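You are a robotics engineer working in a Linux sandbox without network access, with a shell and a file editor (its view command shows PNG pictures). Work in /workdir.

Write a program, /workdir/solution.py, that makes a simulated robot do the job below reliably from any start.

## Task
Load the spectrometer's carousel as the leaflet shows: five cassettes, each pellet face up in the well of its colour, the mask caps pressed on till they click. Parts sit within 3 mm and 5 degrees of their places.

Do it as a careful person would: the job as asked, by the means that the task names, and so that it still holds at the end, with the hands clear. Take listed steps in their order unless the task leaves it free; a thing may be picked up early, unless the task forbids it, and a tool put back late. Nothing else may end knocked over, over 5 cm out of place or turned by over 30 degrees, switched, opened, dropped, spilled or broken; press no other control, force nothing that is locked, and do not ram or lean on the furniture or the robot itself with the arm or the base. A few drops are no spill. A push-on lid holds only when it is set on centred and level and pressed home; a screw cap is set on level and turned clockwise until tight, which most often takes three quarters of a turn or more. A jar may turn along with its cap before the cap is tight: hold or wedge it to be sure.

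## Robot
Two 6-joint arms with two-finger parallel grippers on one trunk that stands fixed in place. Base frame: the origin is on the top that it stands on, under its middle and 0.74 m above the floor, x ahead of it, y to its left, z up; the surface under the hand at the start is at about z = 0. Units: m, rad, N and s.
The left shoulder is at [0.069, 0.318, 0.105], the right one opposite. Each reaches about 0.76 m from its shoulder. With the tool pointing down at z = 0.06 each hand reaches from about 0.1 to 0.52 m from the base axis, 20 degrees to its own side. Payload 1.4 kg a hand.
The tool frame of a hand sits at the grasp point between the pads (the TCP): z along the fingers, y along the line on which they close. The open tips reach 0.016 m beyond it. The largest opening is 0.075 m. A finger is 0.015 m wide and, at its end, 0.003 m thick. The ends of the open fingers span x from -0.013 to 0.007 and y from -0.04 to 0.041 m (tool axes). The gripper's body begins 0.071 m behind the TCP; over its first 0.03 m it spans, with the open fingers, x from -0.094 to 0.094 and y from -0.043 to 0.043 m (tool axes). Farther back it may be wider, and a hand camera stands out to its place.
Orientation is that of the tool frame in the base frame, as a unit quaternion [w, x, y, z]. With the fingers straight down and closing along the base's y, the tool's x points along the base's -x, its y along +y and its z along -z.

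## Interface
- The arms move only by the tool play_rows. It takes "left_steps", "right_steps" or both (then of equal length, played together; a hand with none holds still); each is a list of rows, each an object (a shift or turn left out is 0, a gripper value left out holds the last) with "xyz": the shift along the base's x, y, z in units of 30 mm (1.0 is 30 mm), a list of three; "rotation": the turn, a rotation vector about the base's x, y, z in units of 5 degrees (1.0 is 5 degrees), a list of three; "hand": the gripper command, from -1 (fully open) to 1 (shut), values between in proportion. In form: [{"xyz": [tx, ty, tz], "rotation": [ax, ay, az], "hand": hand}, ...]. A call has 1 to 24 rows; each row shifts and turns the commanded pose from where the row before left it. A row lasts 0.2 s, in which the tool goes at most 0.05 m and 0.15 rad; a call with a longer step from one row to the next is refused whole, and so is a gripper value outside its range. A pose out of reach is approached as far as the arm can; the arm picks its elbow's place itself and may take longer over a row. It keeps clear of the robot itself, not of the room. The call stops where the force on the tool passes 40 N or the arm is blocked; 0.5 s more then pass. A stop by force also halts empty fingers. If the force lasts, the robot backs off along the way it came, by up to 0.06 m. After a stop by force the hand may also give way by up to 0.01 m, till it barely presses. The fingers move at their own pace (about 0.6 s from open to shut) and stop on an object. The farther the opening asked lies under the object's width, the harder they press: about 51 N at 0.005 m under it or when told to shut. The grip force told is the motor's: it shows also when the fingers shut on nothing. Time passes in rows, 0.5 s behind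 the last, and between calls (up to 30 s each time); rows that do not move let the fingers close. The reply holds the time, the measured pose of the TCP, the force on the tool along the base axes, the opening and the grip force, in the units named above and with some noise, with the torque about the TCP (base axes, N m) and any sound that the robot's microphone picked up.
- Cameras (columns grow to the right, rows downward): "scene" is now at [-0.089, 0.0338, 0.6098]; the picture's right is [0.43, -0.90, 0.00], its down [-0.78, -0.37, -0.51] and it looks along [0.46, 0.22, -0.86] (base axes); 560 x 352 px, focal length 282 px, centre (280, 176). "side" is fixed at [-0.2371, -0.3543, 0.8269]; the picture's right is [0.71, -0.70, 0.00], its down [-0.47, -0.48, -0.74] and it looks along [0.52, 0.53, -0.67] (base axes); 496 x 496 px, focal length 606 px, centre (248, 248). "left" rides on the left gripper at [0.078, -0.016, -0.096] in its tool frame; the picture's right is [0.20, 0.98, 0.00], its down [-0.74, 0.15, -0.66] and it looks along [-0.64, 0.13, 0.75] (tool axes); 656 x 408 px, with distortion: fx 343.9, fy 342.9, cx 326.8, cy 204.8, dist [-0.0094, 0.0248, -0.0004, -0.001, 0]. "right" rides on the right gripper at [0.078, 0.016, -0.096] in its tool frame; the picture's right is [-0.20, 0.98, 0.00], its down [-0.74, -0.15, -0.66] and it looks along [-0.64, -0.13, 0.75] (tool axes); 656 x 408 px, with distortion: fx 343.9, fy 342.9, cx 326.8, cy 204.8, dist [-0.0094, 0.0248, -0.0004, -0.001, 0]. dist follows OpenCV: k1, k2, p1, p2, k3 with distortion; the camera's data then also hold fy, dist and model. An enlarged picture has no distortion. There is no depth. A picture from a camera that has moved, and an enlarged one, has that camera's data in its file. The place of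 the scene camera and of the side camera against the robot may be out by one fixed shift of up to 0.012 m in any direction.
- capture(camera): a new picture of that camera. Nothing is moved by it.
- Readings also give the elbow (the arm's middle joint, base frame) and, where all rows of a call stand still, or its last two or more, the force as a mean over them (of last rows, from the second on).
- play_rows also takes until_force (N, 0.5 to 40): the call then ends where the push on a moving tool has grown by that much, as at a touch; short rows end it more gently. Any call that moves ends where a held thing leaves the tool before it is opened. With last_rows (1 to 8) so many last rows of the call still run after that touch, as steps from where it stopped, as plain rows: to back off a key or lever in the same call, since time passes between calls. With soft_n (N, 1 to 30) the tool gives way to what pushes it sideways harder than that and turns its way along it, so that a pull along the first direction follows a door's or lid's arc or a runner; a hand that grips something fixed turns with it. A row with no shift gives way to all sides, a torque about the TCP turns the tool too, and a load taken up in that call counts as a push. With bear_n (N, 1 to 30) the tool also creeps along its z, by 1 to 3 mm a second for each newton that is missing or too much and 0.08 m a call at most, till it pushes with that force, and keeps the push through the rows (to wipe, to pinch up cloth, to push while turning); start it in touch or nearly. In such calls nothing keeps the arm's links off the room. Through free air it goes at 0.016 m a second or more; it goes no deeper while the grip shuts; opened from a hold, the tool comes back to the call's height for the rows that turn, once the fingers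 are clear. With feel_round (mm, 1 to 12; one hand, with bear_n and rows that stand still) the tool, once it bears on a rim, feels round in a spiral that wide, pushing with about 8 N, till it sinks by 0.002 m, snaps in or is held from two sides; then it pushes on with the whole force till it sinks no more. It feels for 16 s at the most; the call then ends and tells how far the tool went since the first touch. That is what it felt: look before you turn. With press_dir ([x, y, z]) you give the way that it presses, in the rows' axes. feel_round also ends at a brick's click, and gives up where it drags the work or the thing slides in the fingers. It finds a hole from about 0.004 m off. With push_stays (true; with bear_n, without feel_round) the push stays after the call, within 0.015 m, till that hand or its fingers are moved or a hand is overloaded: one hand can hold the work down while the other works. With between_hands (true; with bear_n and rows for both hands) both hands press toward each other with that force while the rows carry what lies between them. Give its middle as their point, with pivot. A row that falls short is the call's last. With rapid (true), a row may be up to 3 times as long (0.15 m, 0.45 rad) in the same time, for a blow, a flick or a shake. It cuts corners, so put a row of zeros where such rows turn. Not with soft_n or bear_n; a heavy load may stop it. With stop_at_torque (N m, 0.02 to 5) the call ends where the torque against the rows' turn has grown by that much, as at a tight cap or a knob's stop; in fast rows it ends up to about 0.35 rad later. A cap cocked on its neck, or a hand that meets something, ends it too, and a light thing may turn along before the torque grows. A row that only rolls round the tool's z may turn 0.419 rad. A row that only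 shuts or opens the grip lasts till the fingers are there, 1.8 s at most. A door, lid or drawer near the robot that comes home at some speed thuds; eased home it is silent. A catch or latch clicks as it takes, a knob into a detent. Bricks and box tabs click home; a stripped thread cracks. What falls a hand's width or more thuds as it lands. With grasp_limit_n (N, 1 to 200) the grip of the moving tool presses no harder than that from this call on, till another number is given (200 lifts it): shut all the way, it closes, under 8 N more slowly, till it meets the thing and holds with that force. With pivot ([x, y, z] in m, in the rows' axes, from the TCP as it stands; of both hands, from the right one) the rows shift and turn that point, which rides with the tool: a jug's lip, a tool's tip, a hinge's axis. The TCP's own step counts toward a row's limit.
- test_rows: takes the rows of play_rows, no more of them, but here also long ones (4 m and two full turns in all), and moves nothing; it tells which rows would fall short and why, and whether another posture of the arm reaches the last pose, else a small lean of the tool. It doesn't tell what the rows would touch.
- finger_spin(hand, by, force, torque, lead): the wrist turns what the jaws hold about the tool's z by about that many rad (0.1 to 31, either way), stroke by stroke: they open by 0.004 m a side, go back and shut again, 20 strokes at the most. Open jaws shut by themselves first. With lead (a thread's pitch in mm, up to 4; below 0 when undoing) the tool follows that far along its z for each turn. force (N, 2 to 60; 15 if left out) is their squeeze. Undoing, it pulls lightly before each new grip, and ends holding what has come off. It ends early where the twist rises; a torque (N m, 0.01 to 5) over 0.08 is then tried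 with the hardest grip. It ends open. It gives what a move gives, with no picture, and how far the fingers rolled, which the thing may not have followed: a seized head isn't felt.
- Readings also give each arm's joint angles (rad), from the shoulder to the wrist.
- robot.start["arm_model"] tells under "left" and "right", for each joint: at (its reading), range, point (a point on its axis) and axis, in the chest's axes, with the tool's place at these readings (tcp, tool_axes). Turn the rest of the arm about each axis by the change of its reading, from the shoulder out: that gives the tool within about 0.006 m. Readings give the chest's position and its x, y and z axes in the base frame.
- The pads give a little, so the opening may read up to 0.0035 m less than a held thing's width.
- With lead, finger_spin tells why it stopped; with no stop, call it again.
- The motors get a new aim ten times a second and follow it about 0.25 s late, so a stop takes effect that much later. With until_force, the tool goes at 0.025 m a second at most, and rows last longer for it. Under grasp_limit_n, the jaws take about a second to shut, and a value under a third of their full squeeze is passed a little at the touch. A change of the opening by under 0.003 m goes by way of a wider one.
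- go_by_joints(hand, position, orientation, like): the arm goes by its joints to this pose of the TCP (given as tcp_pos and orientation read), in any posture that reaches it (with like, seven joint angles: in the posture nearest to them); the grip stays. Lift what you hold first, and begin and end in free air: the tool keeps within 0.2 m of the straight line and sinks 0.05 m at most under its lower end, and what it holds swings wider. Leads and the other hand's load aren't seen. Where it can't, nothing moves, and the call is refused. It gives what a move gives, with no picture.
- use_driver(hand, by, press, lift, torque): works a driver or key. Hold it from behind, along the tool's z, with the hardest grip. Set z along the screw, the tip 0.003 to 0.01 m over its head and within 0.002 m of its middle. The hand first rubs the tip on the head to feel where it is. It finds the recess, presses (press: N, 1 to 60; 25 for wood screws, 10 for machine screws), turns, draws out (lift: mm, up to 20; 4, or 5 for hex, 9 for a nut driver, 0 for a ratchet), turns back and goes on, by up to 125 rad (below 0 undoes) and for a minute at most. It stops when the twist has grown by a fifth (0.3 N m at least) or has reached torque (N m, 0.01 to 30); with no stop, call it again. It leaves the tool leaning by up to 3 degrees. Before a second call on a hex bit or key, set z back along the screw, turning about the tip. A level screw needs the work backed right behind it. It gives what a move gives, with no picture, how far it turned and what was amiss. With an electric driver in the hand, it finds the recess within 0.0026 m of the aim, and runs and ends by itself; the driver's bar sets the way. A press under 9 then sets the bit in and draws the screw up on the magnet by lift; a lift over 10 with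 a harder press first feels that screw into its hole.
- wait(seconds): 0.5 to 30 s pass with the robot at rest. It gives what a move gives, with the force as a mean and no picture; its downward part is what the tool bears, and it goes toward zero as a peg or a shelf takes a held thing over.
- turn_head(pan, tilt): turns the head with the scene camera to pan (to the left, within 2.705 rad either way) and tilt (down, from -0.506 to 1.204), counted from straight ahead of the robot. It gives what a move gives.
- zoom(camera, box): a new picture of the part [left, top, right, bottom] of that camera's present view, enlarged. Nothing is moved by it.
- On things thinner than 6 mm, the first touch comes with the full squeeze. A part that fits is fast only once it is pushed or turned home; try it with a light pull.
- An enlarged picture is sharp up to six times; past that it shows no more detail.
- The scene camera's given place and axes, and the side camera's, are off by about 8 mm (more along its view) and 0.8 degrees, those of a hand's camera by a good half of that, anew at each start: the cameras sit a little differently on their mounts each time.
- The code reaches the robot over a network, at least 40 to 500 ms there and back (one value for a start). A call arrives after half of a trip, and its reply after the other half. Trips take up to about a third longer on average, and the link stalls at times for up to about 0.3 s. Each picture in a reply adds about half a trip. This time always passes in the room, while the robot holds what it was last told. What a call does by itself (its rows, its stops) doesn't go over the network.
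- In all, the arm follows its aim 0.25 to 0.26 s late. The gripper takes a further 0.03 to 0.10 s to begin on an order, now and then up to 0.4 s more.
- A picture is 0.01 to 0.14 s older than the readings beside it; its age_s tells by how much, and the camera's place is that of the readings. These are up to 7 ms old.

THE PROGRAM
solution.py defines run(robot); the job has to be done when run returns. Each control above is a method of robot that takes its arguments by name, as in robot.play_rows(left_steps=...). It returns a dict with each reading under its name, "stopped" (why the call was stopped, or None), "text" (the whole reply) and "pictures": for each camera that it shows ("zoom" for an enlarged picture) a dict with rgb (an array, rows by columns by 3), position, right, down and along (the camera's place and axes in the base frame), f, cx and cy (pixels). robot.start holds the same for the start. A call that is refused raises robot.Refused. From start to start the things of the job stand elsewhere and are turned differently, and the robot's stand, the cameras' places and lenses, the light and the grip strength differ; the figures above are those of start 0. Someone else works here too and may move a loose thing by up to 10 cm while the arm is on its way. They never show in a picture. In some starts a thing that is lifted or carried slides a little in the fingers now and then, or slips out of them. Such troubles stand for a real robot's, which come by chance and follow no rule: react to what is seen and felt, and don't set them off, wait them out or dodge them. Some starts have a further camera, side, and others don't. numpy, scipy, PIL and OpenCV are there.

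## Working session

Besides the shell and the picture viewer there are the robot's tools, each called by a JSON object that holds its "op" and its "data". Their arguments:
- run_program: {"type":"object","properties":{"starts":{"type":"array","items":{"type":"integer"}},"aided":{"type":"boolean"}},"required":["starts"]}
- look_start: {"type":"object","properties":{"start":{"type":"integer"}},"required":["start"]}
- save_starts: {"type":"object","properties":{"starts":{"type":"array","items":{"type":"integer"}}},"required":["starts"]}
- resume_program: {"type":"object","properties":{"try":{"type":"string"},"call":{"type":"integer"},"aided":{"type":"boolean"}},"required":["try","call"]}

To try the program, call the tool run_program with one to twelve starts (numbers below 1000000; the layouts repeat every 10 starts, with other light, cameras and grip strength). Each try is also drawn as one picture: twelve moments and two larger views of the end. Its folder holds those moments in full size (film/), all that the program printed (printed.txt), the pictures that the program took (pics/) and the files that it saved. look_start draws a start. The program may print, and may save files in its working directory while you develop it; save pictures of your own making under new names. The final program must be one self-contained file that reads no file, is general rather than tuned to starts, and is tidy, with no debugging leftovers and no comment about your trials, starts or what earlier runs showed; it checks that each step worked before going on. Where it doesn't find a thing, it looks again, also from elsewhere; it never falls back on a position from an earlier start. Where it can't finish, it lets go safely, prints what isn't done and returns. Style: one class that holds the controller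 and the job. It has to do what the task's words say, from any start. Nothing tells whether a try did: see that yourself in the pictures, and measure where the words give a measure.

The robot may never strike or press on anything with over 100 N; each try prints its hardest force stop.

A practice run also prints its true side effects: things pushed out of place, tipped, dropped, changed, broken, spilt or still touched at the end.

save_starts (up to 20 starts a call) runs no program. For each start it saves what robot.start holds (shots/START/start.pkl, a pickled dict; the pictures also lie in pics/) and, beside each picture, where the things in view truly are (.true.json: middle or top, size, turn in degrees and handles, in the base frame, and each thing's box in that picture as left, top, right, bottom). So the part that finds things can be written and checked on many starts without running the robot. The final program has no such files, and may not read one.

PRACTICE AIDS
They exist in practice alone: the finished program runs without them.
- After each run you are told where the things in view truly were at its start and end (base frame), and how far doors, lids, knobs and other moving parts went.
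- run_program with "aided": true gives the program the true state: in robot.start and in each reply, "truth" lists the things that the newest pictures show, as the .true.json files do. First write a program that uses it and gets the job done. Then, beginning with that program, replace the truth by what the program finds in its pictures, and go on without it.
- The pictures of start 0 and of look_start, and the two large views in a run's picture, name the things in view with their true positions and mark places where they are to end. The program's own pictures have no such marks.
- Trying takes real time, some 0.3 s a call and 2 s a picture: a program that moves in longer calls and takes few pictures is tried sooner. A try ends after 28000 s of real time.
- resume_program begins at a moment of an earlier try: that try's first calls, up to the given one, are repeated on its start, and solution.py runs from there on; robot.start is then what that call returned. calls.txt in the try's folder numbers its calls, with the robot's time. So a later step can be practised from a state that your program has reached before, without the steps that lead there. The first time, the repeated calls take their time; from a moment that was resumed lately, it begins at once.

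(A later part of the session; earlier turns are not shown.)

```bash
cd /workdir/dev; sed -n 232,302p src/c_vision.py; sed -n 1,28p src/d_map.py
```

```text
                batches = np.array_split(self.foot_over(kind, ground[tried], axis), 1 + tried.sum() // 500)
                score[tried] = np.concatenate([self.agreement(view, kind, batch, axis, step, use) for batch in batches])
            score = scores.max(0)
            peaks = (score > 0.22) & (score == cv2.dilate(score, np.ones((5, 5), np.uint8)))
            found += zip(score[peaks], ground[peaks], np.array(axes)[scores.argmax(0)[peaks]])
        found.sort(key=lambda entry: -entry[0])
        fits = (self.fit(view, kind, self.foot_over(kind, at, axis), axis, screens) for _, at, axis in found[:most])
        return [fit for fit in fits if fit]

    @staticmethod
    def in_reach(points):
        return np.minimum(*(norm(points[..., :2] - foot[:2]) for foot in FOOT.values())) < 0.86

    def stands_out(self, view, kind, step):
        """Pixels that could be the middle of such a thing: not table, but with table or edges near."""
        def share(mask, size):
            return cv2.blur(np.float32(mask), (size * step + 1,) * 2)

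        likely = (share(view.table, 12) < 0.6) & (view.covered == 0)
        if kind == "well":
            return likely & (share(self.tinted(view.tone, "body"), 10) > 0.6) & (share(view.table, 200) > 0.03)
        if kind != "pellet":
            likely &= share(self.tinted(view.tone, kind), 24) > 0.25
        return likely & (share(view.table, 64) > 0.12)

    @staticmethod
    def tinted(tones, kind):
        red, yellow = tones[..., 0], tones[..., 1]
        if kind == "support":
            return (yellow < -0.45) & (red < -0.25)
        if kind == "cap":
            return (yellow > 0.1) & (red > -0.15) & (red < 0.35) & (red < yellow)
        return (abs(red + 0.08) < 0.17) & (abs(yellow + 0.19) < 0.2)

    @staticmethod
    def circle(centre, radius, axis=UP):
        first = unit(np.cross(axis, (0.6, 0.8, 0.01)))
        angles = np.radians(np.arange(0, 360, 10))[:, None]
        return centre + radius * (np.cos(angles) * first + np.sin(angles) * np.cross(axis, first))

    def colour_of(self, view, fit, screens=(), expected=None):
        """The colour of a fitted thing, or None where it doesn't look like its kind.

        A thing that is expected is judged more leniently. A pellet that hides its face is taken for a missing one.
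        """
        radii = (KINDS[fit.kind].face, 0.0125)[:1 + (fit.kind == "pellet")]
        points = np.vstack([self.circle(fit.top, radius, fit.axis) for radius in radii])
        face = self.sample(view, view.tone, points[~self.shadowed(view, points, screens)])
        if len(face) < 6:
            return None
        if fit.kind not in ("well", "pellet"):
            return "plain" if self.tinted(face, fit.kind).mean() > 0.4 else None
        if fit.axis[2] < 0.5:
            known = [thing.colour for thing in self.things if thing.kind == "pellet"]
            return expected or next((colour for colour in TONES if colour not in known), None)
        strict = expected is None
        scale = (0.33, 0.27, 0.5) if strict else (0.45, 0.38, 0.9)
        misses = {name: norm((face - tone) / scale) for name, tone in TONES.items()}
        name = min(TONES, key=lambda name: np.median(misses[name]))
        if name == "white" and np.percentile(face[:, 2], 70) < (0.0 if strict else -0.3):
            return None
        if strict and fit.kind == "pellet" and np.median(abs(face[:, 2] - np.median(face[:, 2]))) > 0.09:
            return None
        return name if np.mean(misses[name] < 1) > (0.7 if fit.kind == "pellet" else 0.35) else None

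    def table_around(self, view, fit):
        """The share of table among what shows round a thing's foot."""
        x, y, radius, low, top = self.cylinder(fit, (fit.foot, fit.axis))
        ring = self.circle(np.array([x, y, low]), radius + 0.007)
        ring = ring[~self.shadowed(view, ring, [(x, y, radius + 0.002, low, top)])]
        return self.sample(view, view.table, ring).sum() / max(len(ring), 1)

    # ---------------------------------------------------------------- the map and its filter

    def foot(self, thing):
        return np.r_[self.state[thing.slot], thing.height]

    def top(self, thing):
        return self.foot(thing) + KINDS[thing.kind].height * thing.axis

    def ground(self, thing):
        """The point under a thing's middle on what it rests on."""
        x, y, _, low, _ = self.cylinder(thing)
        return np.array([x, y, low])

    @staticmethod
    def foot_over(kind, ground, axis):
        """Where a thing's foot is when it rests over a point with its axis so."""
        form = KINDS[kind]
        return ground + half_height(form, axis[2]) * UP - form.height / 2 * axis

    def set_down(self, thing, foot, spread, axis=UP):
        """Enters a thing in the map at a place that is known within a spread."""
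        if thing.slot is None:
            thing.slot = slice(len(self.state), len(self.state) + 2)
            self.state, self.spread = np.pad(self.state, (0, 2)), np.pad(self.spread, (0, 2))
        self.state[thing.slot], thing.height, thing.axis = foot[:2], foot[2], axis
        self.spread[thing.slot], self.spread[:, thing.slot] = 0, 0
        self.spread[thing.slot, thing.slot] = np.eye(2) * spread ** 2
```

```bash
cd /workdir/dev; cat src/e_motion.py src/f_plan.py
```

```text
    # ---------------------------------------------------------------- moving

    @staticmethod
    def steps_between(path):
        """The tool's shifts and turns from each posture to the next."""
        places, axes = forward(np.asarray(path))
        turns = Rotation.from_matrix(axes[1:] @ axes[:-1].transpose(0, 2, 1)).as_rotvec()
        return np.diff(places[:, -1], axis=0), turns

    def rows_for(self, path):
        return [{"xyz": (shift / 0.03).tolist(), "rotation": (np.degrees(rotation) / 5).tolist()}
                for shift, rotation in zip(*self.steps_between(path))]

    def send(self, arm, commands, opening=None):
        """Plays a path of joint commands; raises RuntimeError where the arm doesn't get through."""
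        path = [self.command[arm]]
        for command in commands:
            shifts, turns = self.steps_between(np.linspace(path[-1], command, 9))
            count = 1 + int(8 * max(norm(shifts).max() / 0.044, norm(turns).max() / 0.135))
            path += list(np.linspace(path[-1], command, count + 1)[1:])
        rows = self.rows_for(path)
        if opening is not None:
            rows[0]["hand"] = float(1 - 2 * min(opening, WIDEST) / WIDEST)
        for start in range(0, len(rows), 24):
            self.reading = self.robot.play_rows(**{arm + "_steps": rows[start:start + 24]})
            self.snapped |= "snap" in self.reading["text"] or "click" in self.reading["text"]
            trouble = self.reading["stopped"] or ("out of reach" in self.reading["text"] and "it fell short")
            if trouble:
                self.take_up(arm)
                raise RuntimeError(f"the {arm} arm stopped: {trouble}")
        self.command[arm] = path[-1]

    def take_up(self, arm):
        """Makes the commanded pose known: the present one, or one a little above it."""
        for lift in (0.0, 0.03, 0.1):
            joints = np.clip(self.joints(arm) - lift * SHOULDER, LOWER, UPPER)
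            places, axes = forward(joints)
            sign = -SIDE[arm]
            like = [sign * joints[0], joints[1], 0.0, *joints[2:4], sign * joints[4] + np.pi / 2, sign * joints[5]]
            try:
                self.reading = self.robot.go_by_joints(
                    hand=arm, position=(FOOT[arm] + places[-1]).tolist(), like=[float(angle) for angle in like],
                    orientation=np.roll(Rotation.from_matrix(axes).as_quat(), 1).tolist())
            except self.robot.Refused:
                continue
            self.reading = self.robot.wait(seconds=0.5)
            break
        self.command[arm] = joints

    def follow(self, arm, path, push=None, learn=False):
        """Takes the joints along a path, leading each by its friction, and leaves them unloaded.

        With push, a force at the fingertips is kept up on the way. With learn, the friction is
        corrected by what each joint falls short.
        """
        joints, way, commands = self.joints(arm), np.zeros(6, int), []
        far, rest = abs(path[-1] - joints).max() > 0.03, self.command[arm] if push is None else joints
        for goal in path:
            moving = abs(goal - joints) > 0.0012
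            way, joints = np.where(moving, np.sign(goal - joints), way).astype(int), np.where(moving, goal, joints)
            lag = LAG + LAG_PER_LOAD * abs(weight(joints)) + self.extra_lag[arm][way, range(6)]
            load = 0 if push is None else push @ self.jacobian(arm, joints, PAD) / STIFFNESS
            rest = np.where(way != 0, joints, rest)
            commands.append(rest + way * lag + load)
        self.send(arm, commands + commands[-1:] * (1 + far) + [rest + load])
        if learn:
            short = np.clip(way * (joints - self.joints(arm)), -0.008, 0.008)
            self.extra_lag[arm][way, range(6)] = np.clip(self.extra_lag[arm][way, range(6)] + 0.5 * short,
                                                         -0.6 * LAG, 0.02)

    def grip(self, arm, opening):
        self.send(arm, [self.command[arm]], opening)
        return self.reading[arm + "_opening"]

    def hindrance(self, arm, path):
        """What the robot says where it would be in its own way on a path; None where it wouldn't."""
        picked = [path[k] for k in np.unique(np.linspace(0, len(path) - 1, 24).astype(int))]
        reply = self.robot.test_rows(**{arm + "_steps": self.rows_for([self.command[arm], *picked])})
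        return reply["text"] if "hand would fall short" in reply["text"] else None

    def eased(self, corners):
        """Postures along a path with corners, a row apart, spaced for a gentle start and end."""
        fine = np.vstack([np.linspace(start, end, 16) for start, end in zip(corners, corners[1:])])
        shifts, turns = self.steps_between(fine)
        rows = np.r_[0, np.cumsum(np.maximum(norm(shifts) / 0.036, norm(turns) / 0.105) + 1e-9)]
        counts = np.arange(1, int(rows[-1]) + 4)
        times = np.cumsum(np.minimum(1, np.minimum(counts / 2, counts[::-1] / 3)))
        return np.array([np.interp(times / times[-1] * rows[-1], rows, joint) for joint in fine.T]).T

    def raised(self, arm, joints, heights):
        """Postures with the tool higher by these heights: straight up, or else by the shoulder alone."""
        place, axes = self.pose(arm, joints)
        reach, heights = self.polar(arm, place)[1], np.reshape(heights, (-1, 1))
        straight = self.solve(arm, place + heights * UP, np.tile(axes, (len(heights), 1, 1)))
        if reach < 0.5 and np.isfinite(straight).all():
            return straight
        return joints - SHOULDER * heights / max(reach - 0.02, 0.1)

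    def headroom(self, arm, joints, floor=CRUISE):
        """How far the hand, with what it holds, has to rise to be above a height."""
        centres, radii = self.body(arm, joints)
        return floor - (centres[:-5, 2] - radii[:-5]).min()

    def uncramped(self, arm, path):
        """The beginning of a path, as far as the robot's own parts leave room for it."""
        room = self.room(arm, path, self.reading[arm + "_opening"])
        return path[np.minimum.accumulate(room) > min(0.008, room[0] - 0.004)]

    def ascent(self, arm, joints, floor=CRUISE):
        """Postures that lift the hand over a height, and higher on a stretched arm, which wavers."""
        height = max(0.0, self.headroom(arm, joints, floor + np.interp(joints[2], (0.6, 1.0), (0.025, 0))))
        return self.uncramped(arm, self.raised(arm, joints, np.r_[0, min(0.003, height), np.linspace(0, height, 6)[1:]]))

    def rise(self, arm, floor=CRUISE):
        path = self.ascent(arm, self.joints(arm), floor)
        if abs(path[-1] - path[0]).max() > 0.005:
            self.follow(arm, path[1:])

    def settle(self, arm, point, target, tolerance, ahead=0.0):
        """Brings a point of the tool to a target with the shoulder and the wrist.

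        The tolerance is one length, or one for each of the base's axes. With ahead, only the wrist
        moves: it aims so that lowering the shoulder by about that angle will bring the point there.
        Returns the angle that is then left.
        """
        for tries_left in range(5, -1, -1):
            joints = self.joints(arm) + ahead * SHOULDER
            place, axes = self.pose(arm, joints)
            jacobian, step = self.jacobian(arm, joints, point)[:, (1, 3, 4)], np.zeros(6)
            step[[1, 3, 4]] = np.linalg.solve(jacobian.T @ jacobian + 0.04 ** 2 * np.eye(3),
                                              jacobian.T @ (target - place - axes @ point))
            if ahead:
                ahead, step[1] = ahead + step[1], 0
            if norm(jacobian @ step[[1, 3, 4]] / tolerance) < 1 or not tries_left:
                return ahead
            self.follow(arm, [self.joints(arm) + step], learn=True)

    # ---------------------------------------------------------------- planning

    @staticmethod
    def clearance(centres, radii, cylinders):
        """For each posture, the least distance between its balls and some upright cylinders."""
        cylinders = np.array(cylinders)
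        near = (cylinders[:, :2] + cylinders[:, 2:3] > centres[..., :2].min((0, 1)) - 0.1).all(1)
        near &= (cylinders[:, :2] - cylinders[:, 2:3] < centres[..., :2].max((0, 1)) + 0.1).all(1)
        x, y, radius, foot, top = np.float32(cylinders[near]).T
        east, north, high = np.float32(np.moveaxis(centres, -1, 0)[..., None])
        apart = np.maximum(np.hypot(east - x, north - y) - radius, np.maximum(foot - high, high - top))
        return (apart.min(-1, initial=1) - radii - 0.003 * (radii > 0)).min(-1)

    @staticmethod
    def room(arm, joints, opening):
        """For each posture, how far the arm keeps from the robot's own parts, as the robot's guard reckons it."""
        balls = GUARDED + np.outer(np.arange(len(GUARDED)) < 2, (0, opening / 2, 0, 0))
        balls = np.vstack([balls, balls * (1, -1, 1, 1), (0.082, -0.018 * SIDE[arm], -0.117, 0.024)])
        places, axes = forward(joints)
        places = places + FOOT[arm]
        hand = places[:, -1:] + balls[:, :3] @ np.swapaxes(axes, -1, -2)
        centres = np.hstack([hand, places[:, 4:5], np.linspace(places[:, 2], places[:, 1], 5, axis=1)])
        radii = np.r_[balls[:, 3], 0.042, 0.048, [0.033] * 4]
        gaps = [from_rod(centres, start, end) - radii - radius for start, end, radius in OWN_PARTS]
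        return np.hstack([*gaps, from_rod(hand, places[:, :1], places[:, 1:2]) - balls[:, 3] - 0.037]).min(1)

    def gaps(self, arm, joints, opening, cylinders, laden=True):
        """For each posture: the gap to known things, to ground never seen bare, and the lowest height."""
        centres, radii = self.body(arm, joints, opening, laden)
        centres, radii = centres[:, :-2], radii[:-2]
        room = self.room(arm, joints, opening) - self.guard_margin
        known = np.minimum(self.clearance(centres, radii, cylinders), room / 2)
        unknown = (centres[..., 2] / 6 - self.inland[self.cell(centres)] - radii).min(-1)
        return known, unknown, (centres[..., 2] - radii - 0.003 * (radii > 0)).min(-1)

    def risks(self, arm, joints, opening, cylinders):
        """What speaks against each of some postures at a part; infinite where one can't be taken."""
        costs, valid = np.full(len(joints), np.inf), joints[:, 2] >= self.least_elbow
        if valid.any():
            joints = joints[valid]
            known, unknown, lowest = self.gaps(arm, joints, opening, cylinders, laden=False)
            cost = 5 * np.exp(-known / 0.004) + 40 * np.clip(0.02 - unknown, 0, 0.1)
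            cost += np.exp(-np.minimum(joints - LOWER, UPPER - joints) / 0.1).sum(-1)
            cost += 30 * np.maximum(0, 1 - joints[:, 2]) ** 2
            for other, shunned in self.shunned:
                cost += 5 * (other == arm) * np.exp(-(norm(joints - shunned) / 0.3) ** 2)
            costs[valid] = np.where((known > 0.0005) & (lowest > 0.001), cost, np.inf)
        return costs

    @staticmethod
    def hold_at(part, lean, tip=0.0):
        """Where a part's foot and axis lie in the frame of a tool that grips it at a lean.

        The part is tipped from upright by an angle, toward the heading of the tool.
        """
        form, up, axis = KINDS[part.kind], attitude(0, lean).T @ UP, attitude(0, lean + tip).T @ UP
        across = np.interp(lean, (-0.6, 0.35, 1.0), (-0.007, -0.003, 0.002))
        corner = min((x - across) * up[0] for x in (-0.01, 0.005))
        depth = form.height / 2 - form.hold if abs(np.cos(tip)) > 0.5 else 0.006
        return held_as(part, np.array([across, 0, PAD[2]]) + (depth + corner) * up - form.height / 2 * axis, axis)

    def stance(self, arm, hold, ground, cylinders, tip=0.0, headings=HEADINGS):
        """The best posture and opening for a hand whose part rests over a point at a tip, or None."""
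        form, found = KINDS[hold.part.kind], []
        axes = attitude(self.polar(arm, ground)[0] + headings, hold.lean - tip)
        middle = ground + half_height(form, np.cos(tip)) * UP
        joints = self.solve(arm, middle - axes @ (hold.foot + form.height / 2 * hold.axis), axes)
        for margin, extra in ((0.007, 0), (0.0035, 1.5)):
            opening = 2 * (form.radius + margin)
            costs = self.risks(arm, joints, opening, cylinders) + 0.7 * headings ** 2 + extra
            if np.isfinite(costs.min()):
                found.append(Record(arm=arm, hold=hold, opening=opening, cost=costs.min(), stroke=None,
                                    joints=joints[costs.argmin()], axis=axes[costs.argmin()] @ hold.axis))
        return cheapest(found)

    @staticmethod
    def landings(hold):
        """The tips at which a held part can be let go, the best first.

        Each tells how many quarter turns from upright the part will then come to rest.
        """
        form, found = KINDS[hold.part.kind], []
        brinks = np.pi / 2 + np.array([-1, 1]) * np.arctan2(form.height / 2, form.radius)
        for tip in (0.0, np.pi / 2, -np.pi / 2, np.pi, *wrapped(hold.lean - LEANS)):
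            if LEANS[0] - 0.05 < wrapped(hold.lean - tip) < LEANS[-1] + 0.05 and abs(abs(tip) - brinks).min() > 0.24:
                turns = (abs(tip) > brinks).sum()
                fall = abs(abs(tip) - turns * np.pi / 2)
                found.append(Record(tip=tip, turns=turns, fall=fall, cost=12 * turns + 8 * fall))
        return sorted(found, key=lambda landing: landing.cost)

    def grasps(self, arm, part, ground, axis, cylinders, leans=LEANS):
        """The best stance at each lean for gripping a part that rests over a point, with its axis so."""
        ways, found = [(np.arccos(axis[2]), HEADINGS)], []
        if abs(axis[2]) < 0.5:
            headings = np.arctan2(axis[1], axis[0]) - self.polar(arm, ground)[0] + np.array([0, -0.1, 0.1])
            ways = [(np.pi / 2, wrapped(headings)), (-np.pi / 2, wrapped(headings + np.pi))]
        for (tip, headings), lean in product(ways, leans):
            if grasp := self.stance(arm, self.hold_at(part, lean, tip), ground, cylinders, tip, headings):
                grasp.cost += 3 * (lean - 0.33) ** 2 if axis[2] > 0.5 else self.landings(grasp.hold)[0].cost
                found.append(grasp)
        return found

    def main_arm(self):
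        return min(SIDE, key=lambda arm: self.polar(arm, self.carousel())[1])

    def placing(self, hold, well):
        foot = np.r_[self.foot(well)[:2], KINDS[hold.part.kind].seat]
        return self.stance(self.main_arm(), hold, foot, self.obstacles([well, hold.part, *well.stack]))

    def plan(self, part, well=None, spared=()):
        """The cheapest way to take up a part: for a well, for setting it aside, or failing that to drag it."""
        main, cylinders, upright = self.main_arm(), self.around(part, spared), part.axis[2] > 0.5
        placings = [self.placing(self.hold_at(part, lean), well) for lean in LEANS if well and upright]
        placings = {placing.hold.lean: placing.cost for placing in placings if placing}
        detour = 4 + min((cost + 3 * (lean - 0.33) ** 2 for lean, cost in placings.items()), default=0)
        plans = [grasp for arm in SIDE for grasp in self.grasps(arm, part, self.ground(part), part.axis, cylinders)]
        for grasp in plans:
            lean = grasp.hold.lean
            direct = placings.get(lean, np.inf) + 30 * max(0, lean - 0.55, 0.1 - lean)
            grasp.hold.aside = grasp.arm != main or direct > detour
            grasp.cost += detour + 2 * (grasp.arm != main) if grasp.hold.aside else direct
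        if self.ground(part)[2] < 0.005 and all(grasp.cost > (25 if upright else 50) for grasp in plans):
            plans += [self.plan_drag(arm, part, cylinders) for arm in SIDE]
        return cheapest(plans)

    def awkwardness(self, arm, points):
        """How far points lie out of an arm's easy reach, or too near to the robot and the carousel."""
        x, y, radius, foot, top = np.array(self.fixtures()).T[..., None]
        lacking = np.where(top > 0.04, 0.12, 0.03) + radius - np.hypot(points[:, 0] - x, points[:, 1] - y)
        return np.maximum(0, self.polar(arm, points)[1] - 0.58) + (lacking * (foot < 0.2)).max(0).clip(0)

    def plan_drag(self, arm, part, cylinders):
        """A stroke with the shut fingers on a part's top that draws it to a better place, or None."""
        form, (*middle, girth, _, height) = KINDS[part.kind], self.cylinder(part)
        top, plans = np.array([*middle, height]), []
        bearing, reach = self.polar(arm, top)
        length = 0.04 if reach < 0.58 else np.clip(reach - 0.6, 0.02, 0.04)
        ways = -turn(2, bearing + np.radians(np.arange(0, 360, 20)))[..., 0]
        gains = (self.awkwardness(arm, top[None]) - self.awkwardness(arm, top + length * ways)) / length
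        x, y, radius, foot, _ = np.array(cylinders).T[..., None]
        headings = np.arange(-0.6, 0.61, 0.1) if reach > 0.58 else np.arange(-3, 3.1, 0.25)
        leans = np.arange(1.05, 1.41, 0.05) if reach > 0.58 else np.arange(0.3, 1.3, 0.15)
        axes = np.array([attitude(bearing + heading, lean, roll)
                         for heading, lean, roll in product(headings, leans, (-np.pi / 2, np.pi / 2))])
        for way, gain in zip(ways[gains > 0.6], gains[gains > 0.6]):
            lane = top + np.linspace(0.3, 1, 4)[:, None] * length * way
            if ((np.hypot(lane[:, 0] - x, lane[:, 1] - y) < radius + girth + 0.002) & (foot < 0.03)).any():
                continue
            for behind in (0.01, 0.005, 0.0, -0.005, -0.01):
                tips = top - behind * way + np.outer((0, length), way)
                ends = [self.solve(arm, tip - axes @ PAD, axes) for tip in tips]
                costs = sum(self.risks(arm, joints, 0, cylinders) for joints in ends) / 2
                costs += 28 - 3 * gain - 300 * behind + 4 * (1 + axes[:, 2, 2]) + 25 * (part.axis[2] < 0.5)
                if np.isfinite(costs.min()):
                    plans.append(Record(arm=arm, hold=Record(part=part), opening=0, cost=costs.min(),
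                                        joints=ends[0][costs.argmin()], stroke=length * way))
        return cheapest(plans)

    def plan_clearing(self, part, depth=2):
        """A plan for a neighbour that keeps the hand from a part, or None."""
        others = [thing for kind in ORDER for thing in self.loose(kind) if thing is not part]
        others = sorted(others, key=lambda thing: norm(self.foot(thing) - self.foot(part)))[:6]
        others = [thing for thing in others if norm(self.foot(thing) - self.foot(part)) < 0.2]
        if not self.plan(part, spared=others):
            return None
        blockers = [thing for thing in others if self.plan(part, spared=[thing])] or others
        plan = cheapest(self.plan(thing) for thing in blockers)
        if not plan and depth > 1:
            plan = cheapest(self.plan_clearing(thing, depth - 1) for thing in blockers[:3])
        return plan

    def free_spots(self, arm):
        """Places on the table with room round them, each with what speaks against it, the best first."""
        room = CELL * cv2.distanceTransform(np.uint8(self.bare & ~self.taken()), cv2.DIST_L2, 5)
        costs = 40 * np.maximum(0, 0.075 - room) + 1.5 * norm(GROUND - self.pose(arm)[0])
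        costs += 10 * np.maximum(0, abs(self.polar(self.main_arm(), GROUND)[1] - 0.38) - 0.12)
        costs += norm(GROUND - self.carousel())
        costs[(room < KINDS[self.held[arm].part.kind].radius + 0.008) | (self.polar(arm, GROUND)[1] > 0.7)] = np.inf
        spots = []
        while len(spots) < 60 and np.isfinite(costs.min()):
            spots.append((GROUND.reshape(-1, 3)[costs.argmin()], costs.min()))
            costs[norm(GROUND - spots[-1][0]) < 0.04] = np.inf
        return spots

    def plan_landing(self, arm, landing, spot, cost):
        """A stance that lets the held part go at a spot where the main arm takes it easily, or None."""
        hold, cylinders = self.held[arm], self.obstacles()
        headings = np.radians([-100, -80, 80, 100]) if landing.turns == 1 else HEADINGS
        stance = any_plan(self.stance(arm, hold, spot + drop * UP, cylinders, landing.tip, headings)
                          for drop in (0, 0.006)[:1 + (landing.tip != 0)])
        if not stance:
            return None
        stance.axis = (UP, unit(stance.axis * (1, 1, 0)), -UP)[landing.turns]
        leans = LEANS if landing.turns else (0.2, 0.4)
        again = cheapest(self.grasps(self.main_arm(), hold.part, spot, stance.axis, cylinders, leans))
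        if again:
            stance.cost, stance.spot, stance.fall = stance.cost + again.cost + cost, spot, landing.fall
        return again and stance

    def plan_aside(self, arm):
        """A stance that sets the held part on free table, as nearly upright as the hand can, or None."""
        spots = self.free_spots(arm)
        return any_plan(cheapest(islice(filter(None, (self.plan_landing(arm, landing, *spot) for spot in spots)), 8))
                        for landing in self.landings(self.held[arm]))

    def way_out(self, arm, joints, opening):
        """A posture beside a cramped one, from which the arm folds most freely."""
        place, axes = self.pose(arm, joints)
        shifts = [far * way + up * UP for far, way, up in
                  product((0.05, 0.1), turn(2, np.arange(8) * np.pi / 4)[..., 0], (0.0, 0.04))]
        postures = self.solve(arm, place + shifts, np.tile(axes, (len(shifts), 1, 1)))

        def gap(posture):
            path = np.vstack([np.linspace(joints, posture, 6)[2:], np.linspace(posture, folded(posture), 12)])
            return min(0.01, self.gaps(arm, path, opening, self.obstacles())[0].min())

        return max([joints, *postures[np.isfinite(postures).all(-1)]], key=gap)

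    def routes(self, arm, goal, opening):
        """Paths of postures to a goal that keep clear of the things, by way of higher or more folded ones."""
        cylinders, ends = self.obstacles(), [self.joints(arm), goal]
        for cramped in (False, True):
            start, end = (self.way_out(arm, joints, opening) if cramped else joints for joints in ends)
            options = [[], [np.r_[end[0], start[1:]]], [np.r_[start[0], end[1:]]]]
            pairs = [[self.raised(arm, joints, height)[0] for joints in (start, end)] for height in (0.02, 0.04, 0.08)]
            pairs += [[folded(joints, share) for joints in (start, end)] for share in (0.3, 0.6, 1.0)]
            options += [option for pair in pairs for option in (pair[:1], pair[1:], pair)]
            plans = []
            for option in options:
                path = self.eased([ends[0], start, *option, end, goal])
                fine = np.vstack([*ends, path, (path[1:] + path[:-1]) / 2])
                known, unknown, lowest = self.gaps(arm, fine, opening, cylinders)
                if known.min() > min(0.003, *(known[:2] - 0.001)) and (abs(fine.clip(LOWER, UPPER) - fine) < 0.04).all():
                    cost = 0.1 * len(path) + 10 * np.exp(-known / 0.006).mean() + 10 * np.exp(-known.min() / 0.006)
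                    cost += 200 * np.clip(0.02 - unknown, 0, 0.1).mean() + 100 * np.clip(0.02 - unknown, 0, 0.1).max()
                    plans.append(Record(path=path, cost=cost + 300 * max(0, CRUISE - 0.008 - lowest.min())))
            yield from (plan.path for plan in sorted(plans, key=lambda plan: plan.cost)[:3])

    def make_room(self, arm, postures):
        """Folds the other arm and swings it to where it keeps clear of some postures of this one."""
        other = next(other for other in SIDE if other != arm)
        centres, radii = self.body(arm, np.array(postures))
        now = self.joints(other)

        def gap(joints):
            balls, sizes = self.body(other, joints)
            return (norm(centres[:, radii > 0, None] - balls[::3]) - radii[radii > 0, None] - sizes[::3]).min()

        if abs(now - FOLDED)[1:].max() > 0.1 or gap(now) < 0.05:
            swings = SIDE[other] * np.arange(-0.4, 2.3, 0.2)
            swing = max(swings, key=lambda swing: min(gap(FOLDED + swing * SWING), 0.09) - 0.005 * abs(swing - now[0]))
            self.travel(other, FOLDED + swing * SWING, alone=True)

    def travel(self, arm, goal, opening=None, onward=(), alone=False):
        """Takes an arm to a posture through free air, if it can also go onward from there."""
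        if opening is not None and abs(opening - self.reading[arm + "_opening"]) > 0.002:
            self.grip(arm, opening)
        if abs(goal - self.joints(arm)).max() < 0.01:
            return None
        trouble = f"the {arm} arm has no free way"
        for path in self.routes(arm, goal, self.reading[arm + "_opening"]):
            if not alone:
                self.make_room(arm, [*path, *onward])
            if not (trouble := self.hindrance(arm, [*path, *onward])):
                return self.follow(arm, path)
        raise RuntimeError(trouble)
```

```bash
cd /workdir/dev; cat src/g_skill.py
```

```text
    # ---------------------------------------------------------------- handling the parts

    def lookouts(self, stance, thing, floor):
        """Postures above a stance from which the hand's camera sees a thing, the best first."""
        arm, cylinders = stance.arm, self.obstacles()
        above = self.ascent(arm, stance.joints, floor)[-1]
        place, axes = self.pose(arm, above)
        aside = unit(np.cross(UP, axes[:, 2] - axes[:, 0]))
        shifts = np.array([ahead * np.cross(aside, UP) + side * aside + up * UP for up in (0, 0.04)
                           for ahead in (0, -0.03, 0.03, -0.06, 0.06) for side in (0, -0.035, 0.035)])
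        postures = self.solve(arm, place + shifts, np.tile(axes, (len(shifts), 1, 1)))
        opening = self.reading[arm + "_opening"] if self.held[arm] else stance.opening
        costs = self.risks(arm, postures, opening, cylinders) + 25 * norm(shifts)
        others = [self.cylinder(other) for other in self.things if other is not thing]
        for k in np.flatnonzero(np.isfinite(costs)):
            view = self.preview(arm, postures[k])
            self.cover_fingers(view, opening)
            points, _, _, shown = self.outline(view, thing.kind, self.foot(thing), thing.axis)
            shown &= ~self.shadowed(view, points, self.screens(view) + others)
            costs[k] += 20 * max(0, 0.7 - shown.mean()) ** 2 + 2 * (1 - shown.mean()) - 3 * unit(view.eye - self.top(thing))[2]
            if self.gaps(arm, np.linspace(postures[k], above, 4), opening, cylinders)[0].min() < 0.003:
                costs[k] = np.inf
        found = []
        while len(found) < 3 and np.isfinite(costs.min()):
            found.append(postures[costs.argmin()])
            costs[norm(shifts - shifts[costs.argmin()]) < 0.045] = np.inf
        return found or [above]

    def hover(self, stance, thing, floor=CRUISE, discover=()):
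        """Goes above a stance and looks for a thing, from up to three sides; returns the last view."""
        arm, expected = stance.arm, self.foot(thing)
        for lookout in self.lookouts(stance, thing, floor):
            self.travel(arm, lookout, None if self.held[arm] else stance.opening, [stance.joints])
            self.check_hold(arm)
            view = self.look(arm, discover, focus=expected)
            if thing in view.seen or thing not in self.things:
                break
        return view

    def lower(self, arm, goal, height):
        """Goes over a posture, then straight down to a height above it."""
        start = max(height, self.pose(arm)[0][2] - self.pose(arm, goal)[0][2])
        heights = height + (start - height) * np.linspace(1, 0, 4 + int((start - height) / 0.008)) ** 1.5
        path = self.uncramped(arm, self.raised(arm, goal, heights[::-1]))[::-1]
        self.follow(arm, [*self.eased([self.joints(arm), path[0]]), *path[1:]])

    def sight(self, plan):
        """Hovers over the part of a plan and finds it afresh; returns how far its place was off."""
        part = plan.hold.part
        expected, axis = self.ground(part), part.axis
        view = self.hover(plan, part, max(CRUISE, self.cylinder(part)[4] + 0.019), ORDER)
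        if part not in view.seen:
            self.lose(part)
            raise RuntimeError(f"a {part.kind} isn't where it was")
        fit = self.refit(view, part.fit, part.fit.screens) or part.fit
        if fit.axis @ part.axis < 0:
            self.set_down(part, self.top(part), 0.003, -part.axis)
        if part.axis @ axis < 0.99:
            raise RuntimeError(f"a {part.kind} lies otherwise than it seemed")
        return self.ground(part) - expected

    def pick(self, grasp):
        arm, hold, part = grasp.arm, grasp.hold, grasp.hold.part
        self.sight(grasp)
        form, ground, axes = KINDS[part.kind], self.ground(part), self.pose(arm, grasp.joints)[1]
        middle, point = self.foot(part) + form.height / 2 * part.axis, hold.foot + form.height / 2 * hold.axis
        goal, cylinders = self.solve(arm, middle - axes @ point, axes), self.around(part)
        if self.risks(arm, goal[None], grasp.opening, cylinders)[0] > grasp.cost + 3:
            raise RuntimeError(f"a {part.kind} needs another grasp")
        height = self.headroom(arm, goal, self.cylinder(part)[4] + 0.004)
        self.lower(arm, goal, height)
        place, axes = self.pose(arm, self.raised(arm, goal, height)[0])
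        self.settle(arm, point, place + axes @ point, 0.2 * (grasp.opening - 2 * form.radius))
        self.lower(arm, goal, 0)
        self.settle(arm, point, middle, (0.0016, 0.0016, 0.001))
        place, axes = self.pose(arm)
        if abs(place + axes @ point - middle)[2] > 0.003 + 0.001 * part.failures:
            raise RuntimeError(f"the hand doesn't come to rest at a {part.kind}")
        if abs(self.grip(arm, 0) + 0.0013 - 2 * form.radius) > 0.003:
            self.grip(arm, grasp.opening)
            self.set_down(part, self.foot(part), 0.01, part.axis)
            raise RuntimeError(f"the fingers missed a {part.kind}")
        place, axes = self.pose(arm)
        axis = unit(part.axis @ axes * (1, 0, 1))
        self.held[arm] = held_as(part, (middle - place) @ axes * (1, 0, 1) - form.height / 2 * axis, axis, hold.aside)
        self.forget(part)
        away = sum((unit(ground - (x, y, ground[2])) for x, y, radius, low, top in cylinders
                    if np.hypot(*(ground[:2] - (x, y))) < radius + form.radius + 0.003
                    and low < 0.03 and top > ground[2] + 0.005), np.zeros(3))
        beside = self.solve(arm, place + 0.005 * unit(away) + 0.0005 * UP, axes)
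        if away.any() and np.isfinite(beside).all():
            self.follow(arm, np.linspace(self.joints(arm), beside, 3)[1:])
        self.rise(arm, max(CRUISE, ground[2] + 0.04))
        self.check_hold(arm)

    def check_hold(self, arm):
        if self.held[arm] and self.reading[arm + "_opening"] < 0.008:
            raise RuntimeError(f"a {self.held[arm].part.kind} slipped out of the fingers")

    def drag(self, plan):
        arm, part = plan.arm, plan.hold.part
        shift = self.sight(plan)
        place, axes = self.pose(arm, plan.joints)
        path = self.solve(arm, place + shift + np.linspace(0, 1, 9)[:, None] * plan.stroke, np.tile(axes, (9, 1, 1)))
        if not np.isfinite(path).all():
            raise RuntimeError(f"a {part.kind} needs another stroke")
        self.lower(arm, path[0], 0.01)
        place, axes = self.pose(arm, self.raised(arm, path[0], 0.01)[0])
        self.settle(arm, PAD, place + axes @ PAD, 0.002)
        self.set_down(part, self.foot(part) + 0.6 * plan.stroke, 0.012, part.axis)
        self.follow(arm, [*self.raised(arm, path[0], [0.006, 0.003]), *path], push=-KINDS[part.kind].drag * UP)
        self.rise(arm)

    def measure_hold(self, view):
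        """Finds in a picture how the part lies in the fingers."""
        arm = view.camera
        hold, (place, axes) = self.held[arm], self.pose(arm)
        form, (foot, axis) = KINDS[hold.part.kind], self.held_pose(arm)
        fit = self.fit(view, hold.part.kind, foot, axis, lean=0.06)
        if not fit or fit.quality < 0.5:
            raise RuntimeError(f"the {hold.part.kind} in the fingers isn't recognised")
        miss = fit.top - foot - form.height * axis
        slid = norm(np.cross(miss, unit(fit.top - view.eye))) > 0.0022
        top = fit.top - fit.spread @ np.linalg.solve(np.eye(3) * (0.004 if slid else 0.0008) ** 2 + fit.spread, miss)
        axis = unit(fit.axis @ axes * (1, 0, 1))
        self.held[arm] = held_as(hold.part, (top - place) @ axes - form.height * axis, axis)

    def release(self, stance, foot, spread, floor=CRUISE, axis=UP):
        """Opens the fingers round a part that comes to rest at a place and lifts the hand off it."""
        arm, part = stance.arm, stance.hold.part
        self.send(arm, [self.joints(arm)])
        self.grip(arm, stance.opening)
        self.held[arm] = None
        self.set_down(part, foot, spread, axis)
        self.rise(arm, floor)

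    def set_aside(self, arm):
        stance = self.plan_aside(arm)
        if not stance:
            raise RuntimeError("there is no free place on the table")
        self.shunned.append((arm, stance.joints))
        self.travel(arm, self.ascent(arm, stance.joints)[-1], onward=[stance.joints])
        self.check_hold(arm)
        self.look(arm, ORDER, focus=stance.spot)
        if self.gaps(arm, stance.joints[None], stance.opening, self.obstacles())[0] < 0.0005:
            raise RuntimeError("a place on the table is no longer free")
        self.lower(arm, stance.joints, 0.002)
        self.follow(arm, [stance.joints], push=-0.5 * UP)
        self.check_hold(arm)
        part = stance.hold.part
        ground = np.r_[self.cylinder(part, self.held_pose(arm))[:2], 0]
        self.release(stance, self.foot_over(part.kind, ground, stance.axis), 0.004 + 0.015 * stance.fall, axis=stance.axis)
        self.shunned.pop()
        self.look(arm)

    def insert(self, arm, well):
        part = self.held[arm].part
        form, stance = KINDS[part.kind], self.placing(self.held[arm], well)
        below = (well.stack or [well])[-1]
        floor = max(self.top(below)[2] + 0.024, CRUISE)
        view = self.hover(stance, below, floor)
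        self.measure_hold(view)
        if below not in view.seen and part.failures < 2:
            raise RuntimeError(f"the {below.kind} of the {well.colour} well isn't seen")
        hold = self.held[arm]
        stance = self.placing(hold, well)
        if not stance:
            raise RuntimeError(f"the {part.kind} lies awkwardly in the fingers")
        seat = np.r_[self.foot(below if part.kind != "cap" else well.stack[0])[:2], form.seat]
        aim = seat + (0, 0.0015, -0.0015)[part.failures % 3] * unit((view.eye - seat) * (1, 1, 0)) * part.jammed
        axes = self.pose(arm, stance.joints)[1]
        goal = self.solve(arm, aim - axes @ hold.foot, axes)
        for entry in form.entries:
            self.enter(arm, goal, aim, entry - form.seat)
        self.seat(arm, goal, aim)
        part.well = well
        well.stack.append(part)
        floor = max(floor, form.seat + form.height + 0.012)
        self.release(stance, seat, 0.004, floor)
        self.check_seat(stance, well, floor)

    def enter(self, arm, goal, seat, height):
        """Aims the held part at a guide whose mouth is at a height above its seat, and starts it in."""
        point, reach = self.held[arm].foot, self.polar(arm, seat)[1] - 0.02
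        mouth = self.raised(arm, goal, height - 0.001)[0]
        self.lower(arm, mouth - 0.005 / reach * SHOULDER, 0)
        ahead = self.settle(arm, point, seat + (height - 0.001) * UP, 0.0005, ahead=0.005 / reach)
        ahead += min(0.004, height - 0.001) / reach
        self.follow(arm, self.joints(arm) + np.linspace(0.25, 1, 4)[:, None] * ahead * SHOULDER)

    def seat(self, arm, goal, seat):
        """Lowers the held part onto its seat; a cap is pressed until it clicks."""
        kind, self.snapped = self.held[arm].part.kind, False
        height = self.held_pose(arm)[0][2] - seat[2]
        if height > 0.003:
            self.follow(arm, self.raised(arm, goal, np.linspace(height, 0, 2 + int(height / 0.004))[1:]))
        for force in (4, 10, 16, 24) if kind == "cap" else (1,):
            self.follow(arm, [self.joints(arm)], push=-force * UP)
            if self.snapped and force > 4:
                break
        self.check_hold(arm)
        slack = max(0.0035, 0.4 * (KINDS[kind].entries[-1] - seat[2]))
        if self.held_pose(arm)[0][2] > seat[2] + slack and not self.snapped:
            self.held[arm].part.jammed = True
            raise RuntimeError(f"the {kind} didn't go in")

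    def check_seat(self, stance, well, floor):
        """Looks whether the part that was put in last sits centred and level; if not, it is loose again."""
        part = well.stack[-1]
        seat = self.foot(well.stack[1] if part.kind == "pellet" else well)
        view = self.look(stance.arm)
        if part not in view.seen:
            view = self.hover(stance, part, floor)
        if part in view.seen:
            fit = self.fit(view, part.kind, part.fit.foot, part.fit.axis, view.screens, lean=0.2) or part.fit
            if norm((self.foot(part) - seat)[:2]) < 0.0028 and norm(fit.axis[:2]) < (0.06 if part.kind == "pellet" else 0.15):
                return
        part.well = None
        well.stack.pop()
        raise RuntimeError(f"the {part.kind} in the {well.colour} well doesn't sit right")
```

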